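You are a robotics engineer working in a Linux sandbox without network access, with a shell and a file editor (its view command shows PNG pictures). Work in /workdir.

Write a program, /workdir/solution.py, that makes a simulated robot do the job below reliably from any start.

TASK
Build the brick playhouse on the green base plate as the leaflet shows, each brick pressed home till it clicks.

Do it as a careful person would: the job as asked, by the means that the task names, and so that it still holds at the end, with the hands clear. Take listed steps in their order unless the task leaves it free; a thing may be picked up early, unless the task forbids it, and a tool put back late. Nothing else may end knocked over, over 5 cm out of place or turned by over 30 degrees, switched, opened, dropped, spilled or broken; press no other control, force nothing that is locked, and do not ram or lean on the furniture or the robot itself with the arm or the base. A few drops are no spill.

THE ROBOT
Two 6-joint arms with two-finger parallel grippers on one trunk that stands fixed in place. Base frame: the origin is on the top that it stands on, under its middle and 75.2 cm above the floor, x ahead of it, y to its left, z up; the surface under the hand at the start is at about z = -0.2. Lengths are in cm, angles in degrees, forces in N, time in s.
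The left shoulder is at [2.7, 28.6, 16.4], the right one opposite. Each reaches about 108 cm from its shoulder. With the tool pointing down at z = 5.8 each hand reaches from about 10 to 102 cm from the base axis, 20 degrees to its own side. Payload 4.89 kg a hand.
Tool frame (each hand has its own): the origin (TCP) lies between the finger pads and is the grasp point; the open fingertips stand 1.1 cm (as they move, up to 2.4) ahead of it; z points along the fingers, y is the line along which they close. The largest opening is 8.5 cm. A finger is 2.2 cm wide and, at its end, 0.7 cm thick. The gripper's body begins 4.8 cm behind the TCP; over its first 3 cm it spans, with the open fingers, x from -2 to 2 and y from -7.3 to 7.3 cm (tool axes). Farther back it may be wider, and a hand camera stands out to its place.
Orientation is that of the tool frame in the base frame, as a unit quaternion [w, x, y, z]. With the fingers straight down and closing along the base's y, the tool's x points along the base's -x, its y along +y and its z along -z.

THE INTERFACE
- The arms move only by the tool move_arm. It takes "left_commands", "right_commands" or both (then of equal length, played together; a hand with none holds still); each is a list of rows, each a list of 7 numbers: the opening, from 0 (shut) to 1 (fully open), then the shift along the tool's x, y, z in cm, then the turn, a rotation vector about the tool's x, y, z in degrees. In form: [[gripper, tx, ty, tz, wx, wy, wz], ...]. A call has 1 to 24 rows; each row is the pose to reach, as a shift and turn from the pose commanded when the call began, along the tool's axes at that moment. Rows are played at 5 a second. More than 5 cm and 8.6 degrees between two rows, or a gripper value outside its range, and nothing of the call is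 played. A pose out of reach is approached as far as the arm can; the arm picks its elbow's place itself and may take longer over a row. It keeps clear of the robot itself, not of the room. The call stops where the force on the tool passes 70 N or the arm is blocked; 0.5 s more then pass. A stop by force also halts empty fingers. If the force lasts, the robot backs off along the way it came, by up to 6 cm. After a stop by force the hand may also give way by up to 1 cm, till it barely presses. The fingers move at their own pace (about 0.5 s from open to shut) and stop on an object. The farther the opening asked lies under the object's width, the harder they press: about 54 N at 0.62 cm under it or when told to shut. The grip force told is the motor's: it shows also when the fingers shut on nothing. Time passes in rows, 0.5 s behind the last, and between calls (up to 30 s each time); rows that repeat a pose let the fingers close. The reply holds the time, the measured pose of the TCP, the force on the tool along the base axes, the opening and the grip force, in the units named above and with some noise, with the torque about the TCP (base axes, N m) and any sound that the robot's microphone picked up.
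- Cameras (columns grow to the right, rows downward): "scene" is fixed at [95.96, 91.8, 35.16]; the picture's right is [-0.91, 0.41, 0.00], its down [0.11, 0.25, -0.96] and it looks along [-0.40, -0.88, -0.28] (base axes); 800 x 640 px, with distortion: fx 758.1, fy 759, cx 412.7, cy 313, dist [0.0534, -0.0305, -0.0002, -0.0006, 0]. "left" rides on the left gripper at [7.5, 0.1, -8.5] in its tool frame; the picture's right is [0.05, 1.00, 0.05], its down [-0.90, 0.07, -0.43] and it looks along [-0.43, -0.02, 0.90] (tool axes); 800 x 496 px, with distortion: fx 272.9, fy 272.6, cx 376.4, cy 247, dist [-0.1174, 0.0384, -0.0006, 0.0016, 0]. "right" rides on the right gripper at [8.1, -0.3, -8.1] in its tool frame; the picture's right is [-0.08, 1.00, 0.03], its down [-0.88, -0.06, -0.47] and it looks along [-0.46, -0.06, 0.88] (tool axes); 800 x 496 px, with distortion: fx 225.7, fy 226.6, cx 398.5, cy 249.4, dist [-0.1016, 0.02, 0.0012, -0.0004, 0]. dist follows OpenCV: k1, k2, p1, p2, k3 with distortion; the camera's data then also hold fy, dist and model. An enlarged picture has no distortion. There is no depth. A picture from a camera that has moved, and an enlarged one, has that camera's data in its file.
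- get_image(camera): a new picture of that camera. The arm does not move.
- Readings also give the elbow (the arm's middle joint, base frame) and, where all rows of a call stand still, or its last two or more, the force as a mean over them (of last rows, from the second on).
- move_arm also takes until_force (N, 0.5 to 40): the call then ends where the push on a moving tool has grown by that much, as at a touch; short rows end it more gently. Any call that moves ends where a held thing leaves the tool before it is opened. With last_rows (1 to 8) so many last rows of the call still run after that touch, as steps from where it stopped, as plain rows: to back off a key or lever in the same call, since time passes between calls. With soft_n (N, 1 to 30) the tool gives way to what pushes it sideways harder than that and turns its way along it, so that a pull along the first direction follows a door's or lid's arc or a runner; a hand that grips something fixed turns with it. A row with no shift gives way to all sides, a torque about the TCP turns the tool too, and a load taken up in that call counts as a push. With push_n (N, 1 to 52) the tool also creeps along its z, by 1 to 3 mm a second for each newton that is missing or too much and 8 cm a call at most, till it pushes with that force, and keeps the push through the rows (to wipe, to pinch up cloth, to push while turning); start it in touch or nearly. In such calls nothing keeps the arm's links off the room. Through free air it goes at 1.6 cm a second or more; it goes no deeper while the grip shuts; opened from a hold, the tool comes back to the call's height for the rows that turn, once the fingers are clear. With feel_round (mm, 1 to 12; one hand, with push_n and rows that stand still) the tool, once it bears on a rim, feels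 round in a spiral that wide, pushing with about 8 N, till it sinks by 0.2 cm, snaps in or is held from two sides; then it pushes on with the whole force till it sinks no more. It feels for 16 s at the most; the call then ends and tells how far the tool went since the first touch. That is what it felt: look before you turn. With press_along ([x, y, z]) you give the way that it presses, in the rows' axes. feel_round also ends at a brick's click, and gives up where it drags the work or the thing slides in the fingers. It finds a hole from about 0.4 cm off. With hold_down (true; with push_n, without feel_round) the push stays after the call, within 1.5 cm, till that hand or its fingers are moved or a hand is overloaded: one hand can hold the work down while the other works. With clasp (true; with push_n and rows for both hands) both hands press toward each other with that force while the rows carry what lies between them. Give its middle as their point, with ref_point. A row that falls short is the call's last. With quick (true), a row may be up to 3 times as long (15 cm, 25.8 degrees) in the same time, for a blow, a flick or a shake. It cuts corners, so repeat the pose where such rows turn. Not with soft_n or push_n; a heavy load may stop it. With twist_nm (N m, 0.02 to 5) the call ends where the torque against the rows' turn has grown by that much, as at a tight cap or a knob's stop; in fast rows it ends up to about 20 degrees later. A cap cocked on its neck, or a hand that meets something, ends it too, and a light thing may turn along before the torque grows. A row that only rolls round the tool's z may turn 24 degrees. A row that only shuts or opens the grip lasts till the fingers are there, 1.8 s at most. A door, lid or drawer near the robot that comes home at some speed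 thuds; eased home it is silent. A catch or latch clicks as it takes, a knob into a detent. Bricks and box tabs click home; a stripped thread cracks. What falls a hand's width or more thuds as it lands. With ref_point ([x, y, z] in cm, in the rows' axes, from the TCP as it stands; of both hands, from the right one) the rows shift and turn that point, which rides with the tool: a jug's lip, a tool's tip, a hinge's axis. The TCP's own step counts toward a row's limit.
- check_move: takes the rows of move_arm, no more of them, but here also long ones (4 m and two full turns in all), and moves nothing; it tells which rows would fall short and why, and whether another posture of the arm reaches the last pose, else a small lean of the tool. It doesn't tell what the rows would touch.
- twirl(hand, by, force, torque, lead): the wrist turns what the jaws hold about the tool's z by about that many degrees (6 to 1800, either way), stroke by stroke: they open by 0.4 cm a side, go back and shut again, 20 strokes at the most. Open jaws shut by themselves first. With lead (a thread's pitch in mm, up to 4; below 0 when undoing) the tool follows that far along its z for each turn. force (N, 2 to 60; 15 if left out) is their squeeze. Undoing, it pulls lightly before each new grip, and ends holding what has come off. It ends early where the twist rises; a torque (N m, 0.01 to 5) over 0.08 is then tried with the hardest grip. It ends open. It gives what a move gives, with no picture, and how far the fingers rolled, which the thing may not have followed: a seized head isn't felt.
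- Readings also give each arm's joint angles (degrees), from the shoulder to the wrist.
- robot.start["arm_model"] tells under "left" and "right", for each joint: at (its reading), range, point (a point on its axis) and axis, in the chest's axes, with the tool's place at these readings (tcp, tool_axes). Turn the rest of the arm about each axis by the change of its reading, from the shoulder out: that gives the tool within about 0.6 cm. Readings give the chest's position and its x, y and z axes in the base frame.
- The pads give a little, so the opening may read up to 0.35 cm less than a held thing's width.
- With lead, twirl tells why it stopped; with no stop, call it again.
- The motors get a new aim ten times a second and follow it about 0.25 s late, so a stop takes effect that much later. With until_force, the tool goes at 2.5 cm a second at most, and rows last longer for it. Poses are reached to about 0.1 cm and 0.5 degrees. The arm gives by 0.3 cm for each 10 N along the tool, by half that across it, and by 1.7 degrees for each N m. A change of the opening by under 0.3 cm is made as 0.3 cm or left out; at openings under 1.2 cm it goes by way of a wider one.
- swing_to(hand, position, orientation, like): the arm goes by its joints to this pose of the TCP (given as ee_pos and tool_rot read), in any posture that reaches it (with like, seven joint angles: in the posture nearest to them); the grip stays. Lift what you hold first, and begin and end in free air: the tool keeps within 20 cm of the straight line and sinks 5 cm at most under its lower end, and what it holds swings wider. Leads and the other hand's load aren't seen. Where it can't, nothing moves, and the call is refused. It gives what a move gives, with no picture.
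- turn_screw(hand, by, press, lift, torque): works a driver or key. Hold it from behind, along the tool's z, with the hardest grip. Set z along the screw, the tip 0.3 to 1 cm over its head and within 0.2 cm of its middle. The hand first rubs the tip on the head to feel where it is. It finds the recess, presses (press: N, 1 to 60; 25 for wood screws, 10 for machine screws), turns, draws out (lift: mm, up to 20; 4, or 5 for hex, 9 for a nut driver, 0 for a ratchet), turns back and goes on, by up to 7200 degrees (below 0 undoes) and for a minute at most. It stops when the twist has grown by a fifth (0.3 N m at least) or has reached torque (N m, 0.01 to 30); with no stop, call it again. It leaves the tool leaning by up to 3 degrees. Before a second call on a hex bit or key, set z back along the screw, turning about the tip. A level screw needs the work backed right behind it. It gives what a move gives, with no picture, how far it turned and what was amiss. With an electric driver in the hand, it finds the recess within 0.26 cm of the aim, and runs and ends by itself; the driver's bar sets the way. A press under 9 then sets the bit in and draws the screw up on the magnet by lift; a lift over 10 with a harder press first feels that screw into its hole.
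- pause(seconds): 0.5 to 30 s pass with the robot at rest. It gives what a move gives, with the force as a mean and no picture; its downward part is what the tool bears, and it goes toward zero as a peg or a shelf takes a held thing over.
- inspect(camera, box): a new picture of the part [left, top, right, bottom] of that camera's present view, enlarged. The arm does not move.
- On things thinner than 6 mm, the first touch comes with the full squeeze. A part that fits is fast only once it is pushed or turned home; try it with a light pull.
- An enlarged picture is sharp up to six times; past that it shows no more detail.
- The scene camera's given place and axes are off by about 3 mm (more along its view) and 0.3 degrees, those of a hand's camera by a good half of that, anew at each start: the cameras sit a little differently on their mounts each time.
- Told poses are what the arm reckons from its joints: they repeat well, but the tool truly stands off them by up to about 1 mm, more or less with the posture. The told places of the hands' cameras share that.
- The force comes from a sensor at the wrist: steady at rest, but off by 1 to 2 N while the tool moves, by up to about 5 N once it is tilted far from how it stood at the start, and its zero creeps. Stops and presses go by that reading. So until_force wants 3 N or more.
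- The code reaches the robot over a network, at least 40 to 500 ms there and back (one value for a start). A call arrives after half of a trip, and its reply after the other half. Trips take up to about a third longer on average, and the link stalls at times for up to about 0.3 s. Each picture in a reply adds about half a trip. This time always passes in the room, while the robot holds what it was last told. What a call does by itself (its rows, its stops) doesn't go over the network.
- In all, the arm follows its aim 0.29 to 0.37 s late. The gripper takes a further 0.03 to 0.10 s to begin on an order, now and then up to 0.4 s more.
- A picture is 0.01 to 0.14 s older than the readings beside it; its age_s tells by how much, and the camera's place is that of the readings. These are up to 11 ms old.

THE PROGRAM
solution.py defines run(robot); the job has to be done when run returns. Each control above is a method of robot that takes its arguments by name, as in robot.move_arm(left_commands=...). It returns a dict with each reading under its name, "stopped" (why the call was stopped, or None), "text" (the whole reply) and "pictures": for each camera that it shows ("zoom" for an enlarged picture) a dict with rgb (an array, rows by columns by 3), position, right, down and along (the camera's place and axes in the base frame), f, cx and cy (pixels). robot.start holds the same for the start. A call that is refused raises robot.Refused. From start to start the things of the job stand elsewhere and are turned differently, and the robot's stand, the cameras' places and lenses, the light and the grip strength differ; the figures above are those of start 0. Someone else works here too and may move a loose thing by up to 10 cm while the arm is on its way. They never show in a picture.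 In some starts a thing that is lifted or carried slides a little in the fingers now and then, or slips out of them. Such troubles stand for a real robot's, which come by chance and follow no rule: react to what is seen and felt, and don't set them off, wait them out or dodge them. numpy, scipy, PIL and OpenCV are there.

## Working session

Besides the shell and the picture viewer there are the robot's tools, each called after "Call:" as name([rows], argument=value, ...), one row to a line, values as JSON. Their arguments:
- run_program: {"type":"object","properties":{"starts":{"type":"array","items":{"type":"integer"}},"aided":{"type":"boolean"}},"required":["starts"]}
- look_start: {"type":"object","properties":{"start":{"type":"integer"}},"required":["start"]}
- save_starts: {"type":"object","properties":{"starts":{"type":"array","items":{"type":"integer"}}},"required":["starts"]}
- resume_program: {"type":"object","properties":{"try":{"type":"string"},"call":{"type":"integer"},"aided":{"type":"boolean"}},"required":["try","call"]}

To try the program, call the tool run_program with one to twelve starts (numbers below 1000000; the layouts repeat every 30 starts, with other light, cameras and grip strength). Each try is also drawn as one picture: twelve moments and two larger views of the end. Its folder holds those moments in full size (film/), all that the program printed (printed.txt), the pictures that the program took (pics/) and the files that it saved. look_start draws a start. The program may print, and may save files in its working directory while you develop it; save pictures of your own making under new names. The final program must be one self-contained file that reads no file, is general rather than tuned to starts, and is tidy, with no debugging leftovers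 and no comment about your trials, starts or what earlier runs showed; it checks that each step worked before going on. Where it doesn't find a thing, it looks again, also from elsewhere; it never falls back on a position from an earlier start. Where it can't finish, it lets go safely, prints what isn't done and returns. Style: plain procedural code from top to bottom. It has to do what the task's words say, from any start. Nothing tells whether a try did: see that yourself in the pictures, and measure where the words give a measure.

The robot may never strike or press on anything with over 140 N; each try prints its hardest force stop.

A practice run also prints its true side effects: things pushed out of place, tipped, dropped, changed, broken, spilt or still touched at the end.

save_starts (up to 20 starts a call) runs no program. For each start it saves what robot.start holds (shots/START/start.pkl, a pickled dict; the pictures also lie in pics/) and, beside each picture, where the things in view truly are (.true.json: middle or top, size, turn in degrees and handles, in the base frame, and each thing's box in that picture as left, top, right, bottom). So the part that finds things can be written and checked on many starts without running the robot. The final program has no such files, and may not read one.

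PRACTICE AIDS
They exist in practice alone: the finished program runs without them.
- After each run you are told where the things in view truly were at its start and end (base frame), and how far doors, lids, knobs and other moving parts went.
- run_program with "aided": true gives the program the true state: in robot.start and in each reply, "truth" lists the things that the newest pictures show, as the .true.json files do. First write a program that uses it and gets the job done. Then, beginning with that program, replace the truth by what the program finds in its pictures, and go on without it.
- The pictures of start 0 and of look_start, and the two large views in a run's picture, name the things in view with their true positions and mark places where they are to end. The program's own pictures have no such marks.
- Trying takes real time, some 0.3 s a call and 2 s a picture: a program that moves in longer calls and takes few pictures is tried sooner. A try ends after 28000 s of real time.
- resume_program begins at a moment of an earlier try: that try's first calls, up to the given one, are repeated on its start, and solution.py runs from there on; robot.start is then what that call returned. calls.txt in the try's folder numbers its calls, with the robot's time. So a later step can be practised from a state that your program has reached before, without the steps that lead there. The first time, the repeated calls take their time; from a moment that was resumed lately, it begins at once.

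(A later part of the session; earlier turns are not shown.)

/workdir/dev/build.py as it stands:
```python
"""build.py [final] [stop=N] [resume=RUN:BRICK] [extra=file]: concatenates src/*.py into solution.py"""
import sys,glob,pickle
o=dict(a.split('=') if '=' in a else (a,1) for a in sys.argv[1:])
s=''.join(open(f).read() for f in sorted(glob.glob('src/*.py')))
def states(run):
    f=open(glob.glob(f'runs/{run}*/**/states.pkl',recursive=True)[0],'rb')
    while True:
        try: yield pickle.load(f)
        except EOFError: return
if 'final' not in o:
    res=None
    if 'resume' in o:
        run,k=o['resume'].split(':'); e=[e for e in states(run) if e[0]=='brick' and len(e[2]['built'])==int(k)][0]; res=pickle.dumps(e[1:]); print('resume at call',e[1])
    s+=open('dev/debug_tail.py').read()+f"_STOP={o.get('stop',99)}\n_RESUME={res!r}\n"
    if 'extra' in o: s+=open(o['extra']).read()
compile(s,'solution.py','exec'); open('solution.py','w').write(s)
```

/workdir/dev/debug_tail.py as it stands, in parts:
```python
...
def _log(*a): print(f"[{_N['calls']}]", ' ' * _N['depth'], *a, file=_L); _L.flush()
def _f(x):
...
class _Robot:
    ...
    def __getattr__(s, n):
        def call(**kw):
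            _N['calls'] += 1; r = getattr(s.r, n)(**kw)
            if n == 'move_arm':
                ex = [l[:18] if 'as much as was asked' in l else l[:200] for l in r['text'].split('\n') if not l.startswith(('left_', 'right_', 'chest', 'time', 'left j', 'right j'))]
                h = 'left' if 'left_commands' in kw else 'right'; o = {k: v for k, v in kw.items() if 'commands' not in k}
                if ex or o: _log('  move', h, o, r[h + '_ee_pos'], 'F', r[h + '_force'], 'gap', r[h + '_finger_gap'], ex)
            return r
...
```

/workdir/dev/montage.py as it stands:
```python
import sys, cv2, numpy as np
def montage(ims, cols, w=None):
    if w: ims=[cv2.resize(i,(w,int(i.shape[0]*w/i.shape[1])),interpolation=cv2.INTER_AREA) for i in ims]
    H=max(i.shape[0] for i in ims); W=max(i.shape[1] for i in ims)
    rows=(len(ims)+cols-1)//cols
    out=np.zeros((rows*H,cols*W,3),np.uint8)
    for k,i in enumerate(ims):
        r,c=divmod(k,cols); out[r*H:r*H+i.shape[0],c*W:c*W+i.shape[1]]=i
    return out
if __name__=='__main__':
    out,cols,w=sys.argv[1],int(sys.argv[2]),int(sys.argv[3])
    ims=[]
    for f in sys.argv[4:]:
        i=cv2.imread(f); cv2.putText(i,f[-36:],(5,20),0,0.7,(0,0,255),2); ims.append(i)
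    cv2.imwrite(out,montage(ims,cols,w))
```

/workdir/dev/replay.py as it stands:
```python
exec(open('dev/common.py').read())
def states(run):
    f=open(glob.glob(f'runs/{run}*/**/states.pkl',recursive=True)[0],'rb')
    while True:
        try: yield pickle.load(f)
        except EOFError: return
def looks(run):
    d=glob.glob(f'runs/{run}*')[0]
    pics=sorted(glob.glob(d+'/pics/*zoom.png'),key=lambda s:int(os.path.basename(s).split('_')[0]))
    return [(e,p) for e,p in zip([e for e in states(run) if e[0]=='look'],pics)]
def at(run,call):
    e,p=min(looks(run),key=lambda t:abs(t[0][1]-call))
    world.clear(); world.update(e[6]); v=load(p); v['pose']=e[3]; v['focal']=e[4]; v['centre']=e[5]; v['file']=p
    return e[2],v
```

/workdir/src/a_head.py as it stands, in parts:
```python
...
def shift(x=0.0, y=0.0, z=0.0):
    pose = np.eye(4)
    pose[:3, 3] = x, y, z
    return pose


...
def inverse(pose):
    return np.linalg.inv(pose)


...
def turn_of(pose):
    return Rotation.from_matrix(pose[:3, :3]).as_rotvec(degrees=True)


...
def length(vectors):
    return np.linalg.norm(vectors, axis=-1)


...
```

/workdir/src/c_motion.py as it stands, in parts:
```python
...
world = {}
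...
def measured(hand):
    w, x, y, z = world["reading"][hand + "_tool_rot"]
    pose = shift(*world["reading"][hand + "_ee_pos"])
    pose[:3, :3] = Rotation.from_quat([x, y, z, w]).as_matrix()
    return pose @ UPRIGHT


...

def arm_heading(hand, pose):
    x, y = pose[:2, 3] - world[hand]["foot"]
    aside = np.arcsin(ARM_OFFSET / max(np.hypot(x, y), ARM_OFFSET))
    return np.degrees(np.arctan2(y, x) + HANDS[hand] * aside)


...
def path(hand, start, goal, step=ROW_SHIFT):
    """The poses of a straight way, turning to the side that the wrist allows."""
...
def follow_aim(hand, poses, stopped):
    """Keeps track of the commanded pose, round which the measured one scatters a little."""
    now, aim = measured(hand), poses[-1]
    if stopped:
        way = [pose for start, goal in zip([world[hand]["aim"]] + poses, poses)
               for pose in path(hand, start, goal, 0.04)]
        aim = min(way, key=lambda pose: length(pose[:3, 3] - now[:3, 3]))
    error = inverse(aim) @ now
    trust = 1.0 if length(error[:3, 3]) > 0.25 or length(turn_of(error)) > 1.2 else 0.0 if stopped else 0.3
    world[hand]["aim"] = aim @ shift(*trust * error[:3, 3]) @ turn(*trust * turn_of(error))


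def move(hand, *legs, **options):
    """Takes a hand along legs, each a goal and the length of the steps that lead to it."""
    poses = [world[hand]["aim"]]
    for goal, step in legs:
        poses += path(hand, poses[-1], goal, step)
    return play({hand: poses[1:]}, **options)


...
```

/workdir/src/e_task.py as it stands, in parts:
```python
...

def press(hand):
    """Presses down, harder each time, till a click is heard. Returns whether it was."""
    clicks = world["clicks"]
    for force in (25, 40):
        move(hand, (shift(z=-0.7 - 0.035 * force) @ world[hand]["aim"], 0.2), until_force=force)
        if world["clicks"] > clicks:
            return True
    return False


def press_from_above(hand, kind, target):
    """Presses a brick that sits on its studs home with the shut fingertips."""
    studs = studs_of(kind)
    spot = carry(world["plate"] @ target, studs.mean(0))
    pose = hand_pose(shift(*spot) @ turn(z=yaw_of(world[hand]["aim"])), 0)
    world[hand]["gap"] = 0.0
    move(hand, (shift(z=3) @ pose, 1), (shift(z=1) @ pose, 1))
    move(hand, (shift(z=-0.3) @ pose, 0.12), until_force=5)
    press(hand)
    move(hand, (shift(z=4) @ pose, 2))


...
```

```bash
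cd /workdir && cut -c1-220 runs/011_start1/log.txt | head -150
```

```text
[5]  find_plate = True   
[14]     move left {'until_force': 4} [50.79, 1.25, 2.92] F [0.3, 0.3, 0.6] gap 0.0 ['stopped in row 18 ']
[14]  calibrate = True [50.87  2.27 -0.58]y-159.3t[0. 0.] [-0.02 -0.41  0.11]y-0.0t[ 0.  -0.1] 
[24]     move right {'until_force': 4} [50.49, 1.19, 2.92] F [-0.1, -0.2, 0.9] gap 0.0 ['stopped in row 14 ']
[24]  calibrate = True [50.87  2.28 -0.58]y-159.1t[0. 0.] [-0.05 -0.02 -0.06]y-0.1t[0.  0.1] 
[49]  survey = None   
[49]  missing set()
[49]     light blue 2x6 [41.86 45.54  0.21]y-73.9t[-1.3 -0.1] q0.98
[49]     yellow 2x6 [43.48 25.81  0.18]y-11.2t[ 0. -0.] q0.97
[49]     brown 2x4 [50.99 47.67  0.18]y8.2t[-0.8 -0.3] q0.99
[49]     yellow 2x4 [ 43.47 -23.89   0.16]y163.9t[0.3 0.1] q0.97
[49]     yellow 2x4 [ 49.39 -34.94   0.03]y-87.0t[ 0.4 -0.4] q0.97
[49]     yellow 2x4 [63.89 50.19  0.11]y-132.3t[-0.1  0.1] q0.96
[49]     yellow 2x4 [56.07 28.07  0.19]y112.8t[0.1 0.2] q0.96
[49]     brown 2x4 [ 50.4  -24.53   0.14]y-71.4t[-0.4 -0.2] q0.95
[49]     brown 2x4 [66.69 41.53  0.02]y3.3t[ 0.2 -0.3] q0.93
[49]     grey 2x2 [ 63.43 -41.65  -0.6 ]y-134.2t[-8.1  8. ] q0.99
[49]     yellow 2x2 [ 48.45 -16.04   0.15]y-44.4t[-0.3  0.1] q0.99
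[49]     blue 2x2 [70.76 26.47 -0.79]y-37.7t[ 0.  -0.4] q0.98
[49]     blue 2x2 [67.07 33.94 -0.09]y6.3t[-0.1 -0.4] q0.96
[49]     yellow 2x2 [58.38 35.91  0.07]y-9.4t[-0.1  0. ] q0.95
[49]     roof slope [ 56.42 -28.07   0.04]y-106.0t[-0.  -1.9] q0.97
[49]     roof slope [ 40.78 -33.91   0.24]y138.6t[-1.5  0.7] q0.96
[49]     roof slope [ 57.11 -20.75   0.01]y-118.8t[1.1 1.2] q0.94
[49]     window [ 69.99 -39.36   0.01]y-80.8t[-0.1 -0.5] q0.95
[49]     roof slope [ 62.16 -14.02   0.07]y-147.8t[-0.6 -0. ] q0.88
[49]  === brick 1 t 83.4 real 78
[49]  > add_brick (brown 2x4, [-4.8   3.2   0.64]y0.0t[0. 0.])
[49]   choose_pick = pick(left brown 2x4 [50.99 47.67  0.18]y8.2t[-0.8 -0.3] q0.99 tips[-0.    0.    0.92]y180.0t[0. 0.] w3.2 gap4.2 c-0.6)   
[52]   choose_pick = pick(left brown 2x4 [50.94 47.7   0.24]y8.3t[-0.1  0.5] q0.99 tips[-0.    0.    0.92]y180.0t[0. 0.] w3.2 gap4.2 c-0.6)   
[56]      move left {'until_force': 4} [50.98, 47.73, 3.42] F [0.1, -0.3, -0.1] gap 4.23 []
[58]   take = [-0.   -0.   -3.28]y-180.0t[0. 0.]   
[60]   find_in_hand = [ 0.05  0.02 -3.28]y-179.9t[-0.3  0.3]   q0.92 gap3.16
[60]   track_plate = True [50.86  2.28 -0.57]y-159.2t[-0.1 -0. ]  
[60]   seat_error = (0.024, 1.834, 1.858)   
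[61]     move left {'until_force': 5} [56.44, 0.92, 3.72] F [-0.7, -0.4, 0.8] gap 3.16 ['stopped in row 13 ']
[62]   find_in_hand = [ 0.03 -0.01 -3.27]y180.0t[-0.3  0.3]   q0.94 gap3.16
[62]   track_plate = True [50.87  2.27 -0.56]y-159.3t[-0.1  0. ]  
[62]   seat_error = (0.053, 0.368, 0.388)   
[63]      move left {'until_force': 25} [56.47, 0.94, 3.67] F [0.2, -0.2, 0.7] gap 3.16 ['stopped in row 8 (']
[64]      move left {'until_force': 40} [56.57, 0.92, 3.16] F [-6.3, 4.4, 34.7] gap 3.16 []
[64]   press = False   
[68]    find_in_hand = [ 0.03  0.01 -5.7 ]y179.7t[-0.2  0.9]   q0.99 gap8.51
[68]    track_plate = True [50.86  2.24 -0.59]y-159.3t[0. 0.]  
[68]   inspect_brick = [56.51  0.89  0.38]y-159.6t[-0.   0.8]   
[68]   seat_error = (0.063, 0.326, 0.370)   
[68]   > press_from_above (left, brown 2x4, [-4.8   3.2   0.64]y0.0t[0. 0.])
[70]      move left {'until_force': 5} [56.46, 0.99, 5.18] F [-0.9, -0.5, 0.7] gap 0.0 ['stopped in row 9 (']
[71]       move left {'until_force': 25} [56.46, 0.98, 4.85] F [0.1, -0.6, 1.3] gap 0.0 ['heard: click', 'stopped in row 8 (']
[71]    press = True   
[72]   press_from_above = None   
[74]    find_in_hand = [ 0.1  -0.08 -8.82]y-179.9t[0.1 0.6]   q1.00 gap8.51
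[74]    track_plate = True [50.88  2.25 -0.56]y-159.3t[ 0. -0.]  
[74]   inspect_brick = [56.56  0.97 -0.01]y-159.3t[-0.   0.4]   
[74]   seat_error = (0.068, -0.090, -0.064)   
[74]  add_brick = True   
[74]  === brick 2 t 129.9 real 118
[74]  > add_brick (brown 2x4, [-8.   -1.6   0.64]y90.0t[0. 0.])
[74]   choose_pick = pick(left brown 2x4 [66.69 41.53  0.02]y3.3t[ 0.2 -0.3] q0.93 tips[-0.    0.    0.92]y0.0t[0. 0.] w3.2 gap4.2 c-0.0)   
[76]   choose_pick = pick(left brown 2x4 [66.64 41.36  0.18]y3.4t[-0.9 -0.1] q0.95 tips[-0.    0.    0.92]y0.0t[0. 0.] w3.2 gap4.2 c-0.0)   
[80]      move left {'until_force': 4} [66.64, 41.39, 3.43] F [-0.1, 0.0, -0.3] gap 4.2 []
[82]   take = [ 0.    0.   -3.28]y0.0t[0. 0.]   
[84]   find_in_hand = [ 0.02 -0.03 -3.24]y0.0t[-0.3 -0.1]   q0.90 gap3.16
[84]   track_plate = True [50.86  2.27 -0.55]y-159.3t[ 0.1 -0.1]  
[84]   seat_error = (0.319, 3.301, 3.312)   
[85]     move left {'until_force': 5} [57.69, 6.59, 3.7] F [-0.1, -0.1, 0.1] gap 3.16 ['stopped in row 17 ']
[86]   find_in_hand = [ 0.06 -0.02 -3.28]y-0.2t[-0.3 -0.2]   q0.89 gap3.16
[86]   track_plate = True [50.87  2.27 -0.56]y-159.3t[ 0.2 -0. ]  
[86]   seat_error = (0.096, 0.349, 0.370)   
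[87]      move left {'until_force': 25} [57.71, 6.58, 3.27] F [0.9, -0.1, 0.4] gap 3.16 ['heard: click', 'stopped in row 8 (']
[87]   press = True   
[91]    find_in_hand = [ 0.1   0.   -7.76]y-0.1t[-0.2 -0.3]   q0.92 gap8.51
[91]    track_plate = True [50.77  2.36 -0.57]y-159.8t[ 0.1 -0.1]  
[91]   inspect_brick = [57.76  6.57  0.01]y-69.7t[ 0.2 -0.2]   
[91]   seat_error = (0.060, -0.054, -0.040)   
[91]  add_brick = True   
[91]  === brick 3 t 159.6 real 144
[91]  > add_brick (brown 2x4, [-1.6  -1.6   0.64]y90.0t[0. 0.])
[91]   choose_pick = pick(right brown 2x4 [ 50.4  -24.53   0.14]y-71.4t[-0.4 -0.2] q0.95 tips[-0.4   0.    0.92]y180.0t[0. 0.] w3.2 gap4.2 c0.3)   
[94]   choose_pick = pick(right brown 2x4 [ 50.39 -24.49   0.17]y-71.4t[-0.6 -0.1] q0.92 tips[-0.4   0.    0.92]y180.0t[0. 0.] w3.2 gap4.2 c0.2)   
[98]      move right {'until_force': 4} [50.58, -24.82, 3.49] F [-0.1, -0.1, 1.1] gap 4.2 []
[100]   take = [-0.4  -0.   -3.28]y-180.0t[0. 0.]   
[103]   find_in_hand = [-0.44  0.01 -3.38]y-179.9t[0.2 0.1]   q0.91 gap3.16
[103]   track_plate = True [50.77  2.32 -0.58]y-159.6t[-0. -0.]  
[103]   seat_error = (0.275, 3.303, 3.320)   
[104]     move right {'until_force': 5} [51.58, 4.79, 3.68] F [-0.4, -0.3, 4.0] gap 3.16 []
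[105]   find_in_hand = [-0.39  0.02 -3.33]y-180.0t[0.3 0. ]   q0.86 gap3.16
[105]   track_plate = True [50.77  2.27 -0.56]y-159.5t[-0.1 -0.1]  
[105]   seat_error = (0.080, 0.278, 0.291)   
[106]      move right {'until_force': 25} [51.58, 4.8, 3.32] F [-0.2, 0.1, 0.2] gap 3.16 ['stopped in row 8 (']
[107]      move right {'until_force': 40} [51.59, 4.82, 2.85] F [-10.7, -8.1, 38.0] gap 3.16 ['heard: click']
[107]   press = True   
[111]    find_in_hand = [-0.4  -0.04 -5.74]y-179.9t[0.1 0.8]   q0.89 gap8.51
[111]    track_plate = True [50.78  2.31 -0.58]y-159.6t[-0.1 -0.1]  
[111]   inspect_brick = [51.7   4.43 -0.03]y-69.6t[-0.2  0.6]   
[111]   seat_error = (0.071, -0.086, -0.051)   
[111]  add_brick = True   
[111]  === brick 4 t 200.1 real 182
[111]  > add_brick (window, [-4.8   4.    2.56]y0.0t[0. 0.])
[111]   choose_pick = pick(right window [ 69.99 -39.36   0.01]y-80.8t[-0.1 -0.5] q0.95 tips[0.   0.   2.24]y90.0t[0. 0.] w3.2 gap4.2 c-0.2)   
[113]   choose_pick = pick(right window [ 70.01 -39.19  -0.01]y-80.6t[0.4 0.3] q1.00 tips[0.   0.   2.24]y90.0t[0. 0.] w3.2 gap4.2 c-0.2)   
[117]      move right {'until_force': 4} [69.98, -39.14, 4.7] F [0.1, 0.1, 0.5] gap 4.2 []
[119]   take = [ 0.  -0.  -4.6]y-90.0t[0. 0.]   
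[121]   find_in_hand = [ 0.1  -0.02 -4.6 ]y-90.2t[-0.2 -0.3]   q0.95 gap3.16
[121]   track_plate = True [50.78  2.34 -0.56]y-159.6t[ 0.1 -0.1]  
[121]   seat_error = (0.249, 1.931, 1.946)   
[122]     move right {'until_force': 5} [56.67, 0.29, 6.81] F [-0.5, -0.3, 4.5] gap 3.16 []
[123]   find_in_hand = [ 0.06 -0.02 -4.67]y-90.2t[-0.5 -0.4]   q0.98 gap3.16
[123]   track_plate = True [50.78  2.39 -0.57]y-159.5t[ 0.1 -0.1]  
[123]   seat_error = (0.137, 0.156, 0.163)   
[123]   seat_error = (0.137, 0.156, 0.163)   
[124]     move right {'until_force': 5} [56.68, 0.44, 6.9] F [0.3, 0.2, 1.0] gap 3.16 ['stopped in row 13 ']
[125]   find_in_hand = [ 0.08 -0.   -4.7 ]y-90.1t[-0.7 -0.3]   q0.98 gap3.16
[125]   track_plate = True [50.86  2.4  -0.58]y-159.4t[ 0.1 -0.1]  
[125]   seat_error = (0.012, 0.222, 0.235)   
[126]      move right {'until_force': 25} [56.7, 0.47, 6.85] F [0.2, 0.1, 0.9] gap 3.16 ['stopped in row 8 (']
[127]      move right {'until_force': 40} [56.72, 0.45, 6.02] F [-4.4, -3.2, 28.0] gap 3.16 []
[127]   press = False   
[131]    find_in_hand = [ 0.16  0.07 -7.28]y-89.8t[ 4.2 -0.2]   q1.00 gap8.51
[131]    track_plate = True [50.89  2.38 -0.58]y-159.5t[ 0.1 -0.1]  
[131]   inspect_brick = [56.83  0.22  1.94]y-159.2t[ 4.8 -0.1]   
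[131]   seat_error = (0.107, -0.044, 0.022)   
[131]   > press_from_above (right, window, [-4.8   4.    2.56]y0.0t[0. 0.])
[133]      move right {'until_force': 5} [56.78, 0.34, 8.74] F [-0.2, 0.0, 1.5] gap 0.0 ['stopped in row 11 ']
[134]       move right {'until_force': 25} [56.81, 0.32, 8.74] F [-0.3, -0.1, 2.3] gap 0.0 ['stopped in row 8 (']
[135]       move right {'until_force': 40} [56.82, 0.34, 8.74] F [0.1, 0.0, 4.7] gap 0.0 ['stopped in row 11 ']
[135]    press = False   
[136]   press_from_above = None   
[138]    find_in_hand = [  0.14  -0.07 -10.74]y-89.8t[ 4.6 -0.2]   q1.00 gap8.51
[138]    track_plate = True [50.86  2.39 -0.58]y-159.5t[ 0.1 -0.1]  
[138]   inspect_brick = [56.79  0.24  1.9 ]y-159.2t[ 4.4 -0.1]   
[138]   seat_error = (0.096, -0.081, -0.020)   
[138]   > press_from_above (right, window, [-4.8   4.    2.56]y0.0t[0. 0.])
[140]      move right {'until_force': 5} [56.75, 0.36, 8.73] F [0.1, -0.3, 1.3] gap 0.0 ['stopped in row 11 ']
[141]       move right {'until_force': 25} [56.77, 0.35, 8.72] F [0.1, -0.3, 2.2] gap 0.0 ['stopped in row 7 (']
[142]       move right {'until_force': 40} [56.8, 0.29, 8.69] F [-0.4, -0.1, 3.7] gap 0.0 ['stopped in row 11 ']
[142]    press = False   
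[143]   press_from_above = None   
[145]    find_in_hand = [  0.22   0.04 -10.8 ]y-90.0t[ 2.8 -0.2]   q1.00 gap8.51
[145]    track_plate = True [50.86  2.37 -0.58]y-159.5t[ 0.1 -0.1]  
[145]   inspect_brick = [56.8   0.23  1.88]y-159.5t[ 2.6 -0.1]   
[145]   seat_error = (0.093, -0.108, -0.072)   
[145]   > press_from_above (right, window, [-4.8   4.    2.56]y0.0t[0. 0.])
[147]      move right {'until_force': 5} [56.78, 0.31, 8.71] F [-0.2, 0.2, 1.4] gap 0.0 ['stopped in row 11 ']
[148]       move right {'until_force': 25} [56.81, 0.29, 8.69] F [0.0, -0.1, 2.6] gap 0.0 ['heard: click', 'stopped in row 8 (']
[148]    press = True   
[149]   press_from_above = None   
[149]  add_brick = False   
```

```bash
cd /workdir && python3 - <<'E'
exec(open('/workdir/dev/replay.py').read())
L=looks('011'); print([(e[1],os.path.basename(p)) for e,p in L if e[1]>110])
fs=[p for e,p in L if e[1] in (113,115,121,131,145)]+[sorted(glob.glob('runs/011_start1/pics/*zoom.png'))[-1]]
os.system('python3 dev/montage.py /tmp/a.png 3 560 '+' '.join(fs))
E
grep -h "stopped" runs/011_start1/printed.txt | head -3
```

```text
[(111, '138_zoom.png'), (113, '140_zoom.png'), (115, '143_zoom.png'), (121, '150_zoom.png'), (123, '152_zoom.png'), (125, '154_zoom.png'), (131, '161_zoom.png'), (138, '169_zoom.png'), (145, '177_zoom.png')]
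```

View /tmp/a.png

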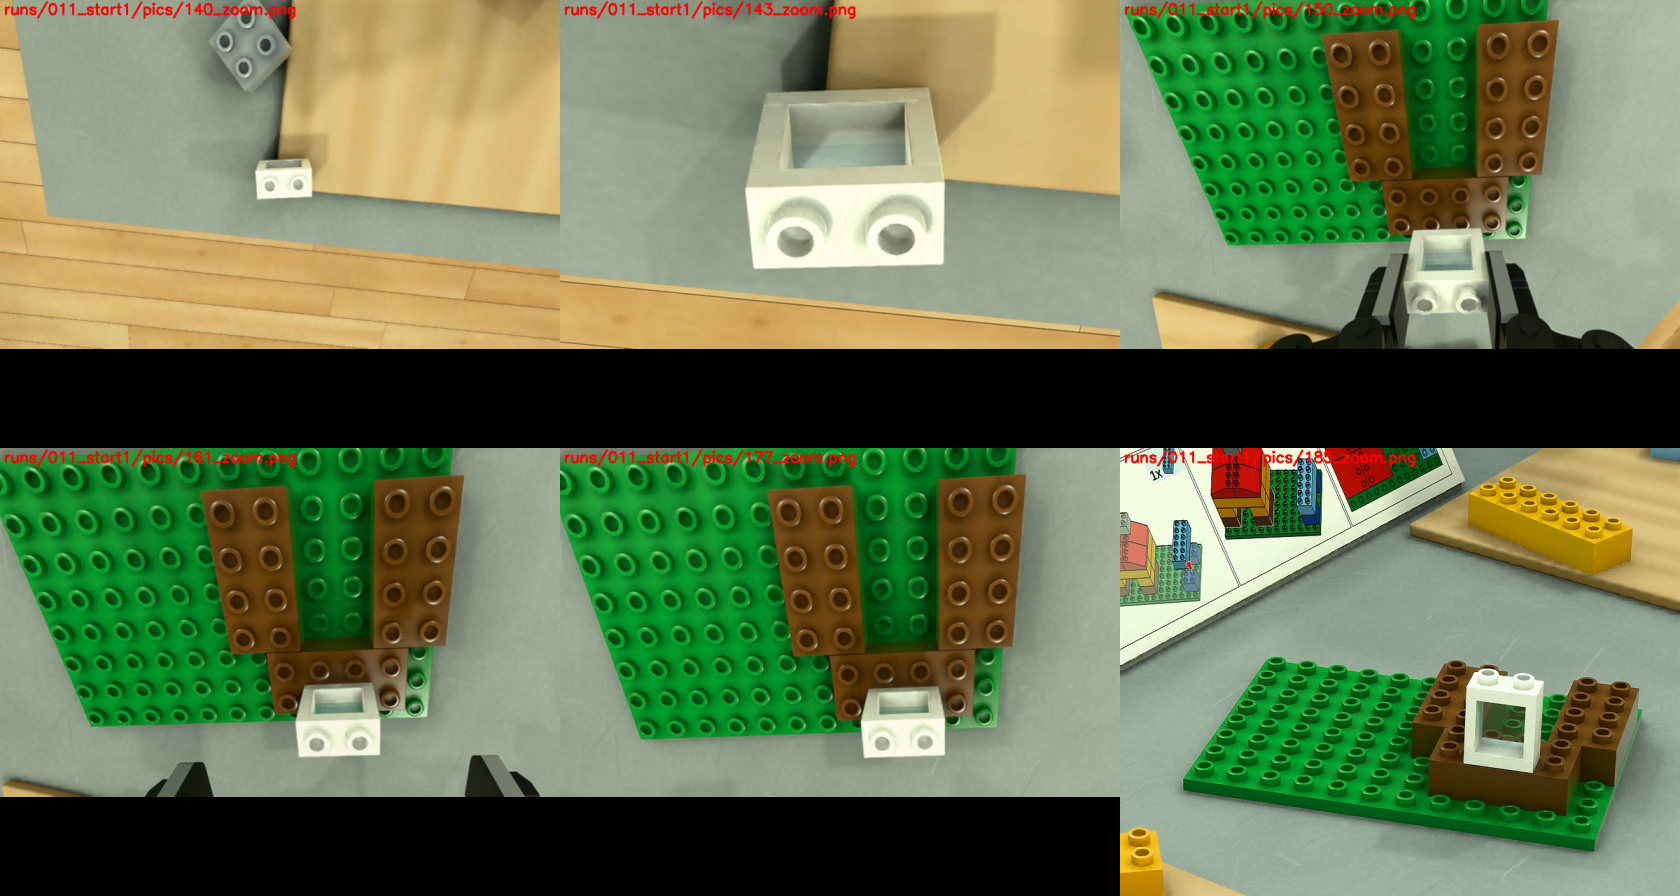

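```bash
cd /workdir
python3 - <<'E'
p='/workdir/src/c_motion.py'; s=open(p).read()
s=s.replace('''def arm_heading(''','''def force_on(hand):
    return np.array(world["reading"][hand + "_force"])


def arm_heading(''')
s=s.replace('''    error = inverse(aim) @ now
    trust = 1.0 if length(error[:3, 3]) > 0.25 or length(turn_of(error)) > 1.2 else 0.0 if stopped else 0.3
''','''    error, load = inverse(aim) @ now, length(force_on(hand))
    astray = length(error[:3, 3]) > 0.25 + 0.07 * load or length(turn_of(error)) > 1.2 + 0.2 * load
    trust = 1.0 if astray else 0.0 if stopped or load > 3 else 0.3
''')
open(p,'w').write(s)
p='/workdir/src/e_task.py'; s=open(p).read()
a=s.index('def press(hand)'); b=s.index('def press_from_above')
s=s[:a]+'''def press(hand):
    """Presses down, harder step by step and yielding sideways, till a click is heard; then eases off."""
    start, clicks, zero = world[hand]["aim"], world["clicks"], force_on(hand)
    first, offset = measured(hand), np.zeros(3)
    for step in range(1, 13):
        push, sunk = force_on(hand) - zero, first[2, 3] - measured(hand)[2, 3]
        if world["clicks"] > clicks or push[2] > 52 or sunk > 0.6:
            break
        offset += [0.015 * push[0], 0.015 * push[1], -0.3]
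        if not move(hand, (shift(*offset) @ start, 0.16)):
            break
    move(hand, (shift(z=measured(hand)[2, 3] - first[2, 3]) @ start, 0.5))
    return world["clicks"] > clicks


'''+s[b:]
open(p,'w').write(s)
p='/workdir/dev/debug_tail.py'; s=open(p).read()
s=s.replace("if ex or o: _log('  move', h, o, r[h + '_ee_pos'], 'F', r[h + '_force'], 'gap', r[h + '_finger_gap'], ex)",
"world['reading'] = r\n                if ex or o or length(force_on(h)) > 3.5: _log('  move', h[0], *o.values(), _f(measured(h)), 'F', r[h + '_force'], 'T', r[h + '_torque'], 'gap', r[h + '_finger_gap'], *ex)")
s=s.replace("ex = [l[:18] if 'as much as was asked' in l else l[:200]","ex = [l[:18] if 'as much as was asked' in l else l[:160]")
open(p,'w').write(s)
E
python3 dev/build.py stop=19 resume=011:1
```

```text
resume at call 49
```

Call:
resume_program(try="011_start1", call=49)

```text
start 1: the program ran to its end; ended at 560 s after 290 calls; force stops 0; side effects: house is still touched; picture: runs/012_start1/film.png
truly, at the start (base frame, cm): green base plate middle [50.9, 2.3, 0.0], turned 21.0 degrees; brown two-by-four brick middle [51.0, 47.7, 1.5], turned 8.0 degrees; brown two-by-four brick middle [50.4, -24.4, 1.5], turned -72.0 degrees; brown two-by-four brick middle [66.7, 41.4, 1.5], turned 3.0 degrees; white one-by-two window frame middle [70.0, -39.2, 2.4], turned 99.0 degrees; yellow two-by-four brick middle [49.3, -34.9, 1.5], turned -87.0 degrees; yellow two-by-four brick middle [63.9, 50.2, 1.5], turned 48.0 degrees; yellow two-by-two brick middle [58.3, 35.9, 1.5], turned -99.0 degrees; yellow two-by-two brick middle [48.5, -16.0, 1.5], turned -134.0 degrees; yellow two-by-four brick middle [43.5, -23.9, 1.5], turned 164.0 degrees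; yellow two-by-four brick middle [56.1, 28.1, 1.5], turned -67.0 degrees; yellow two-by-six brick middle [43.5, 25.9, 1.5], turned -11.0 degrees; red three-by-three sloped brick middle [62.2, -14.0, 1.5], turned 122.0 degrees; red three-by-three sloped brick middle [56.4, -27.9, 1.5], turned 164.0 degrees; red three-by-three sloped brick middle [40.8, -33.9, 1.5], turned 49.0 degrees; red three-by-three sloped brick middle [57.1, -20.7, 1.5], turned 151.0 degrees
truly, at the end (base frame, cm): green base plate middle [51.5, 1.4, 0.0], turned 21.0 degrees; brown two-by-four brick middle [57.2, 0.1, 1.3], turned 21.0 degrees; brown two-by-four brick middle [52.4, 3.5, 1.3], turned 111.0 degrees; brown two-by-four brick middle [58.4, 5.8, 1.3], turned -69.0 degrees; white one-by-two window frame middle [57.5, -0.6, 4.2], turned 21.0 degrees; yellow two-by-four brick middle [48.1, -52.0, 27.0], turned 0.0 degrees; yellow two-by-four brick middle [59.6, 2.8, 3.2], turned 111.0 degrees; yellow two-by-two brick middle [51.9, 4.9, 3.2], turned 21.0 degrees; yellow two-by-two brick middle [57.8, 7.2, 3.2], turned 21.0 degrees; yellow two-by-four brick middle [59.6, 2.8, 5.1], turned 111.0 degrees; yellow two-by-four brick middle [53.6, 0.5, 3.2], turned -69.0 degrees; yellow two-by-six brick middle [43.5, 25.9, 1.5], turned -11.0 degrees; red three-by-three sloped brick middle [62.2, -14.0, 1.5], turned 122.0 degrees; red three-by-three sloped brick middle [56.4, -27.9, 1.5], turned 164.0 degrees; red three-by-three sloped brick middle [40.8, -33.9, 1.5], turned 49.0 degrees; red three-by-three sloped brick middle [57.1, -20.7, 1.5], turned 151.0 degrees
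Not done: the yellow 2x4 of step 5.
Not done: the yellow 2x6 of step 6.
Not done: the roof slope of step 7.
Not done: the roof slope of step 7.
Not done: the roof slope of step 8.
Not done: the roof slope of step 8.
Not done: the grey 2x2 of step 8.
Not done: the blue 2x2 of step 9.
Not done: the blue 2x2 of step 9.
Not done: the light blue 2x6 of step 10.
built 9 real 613
```

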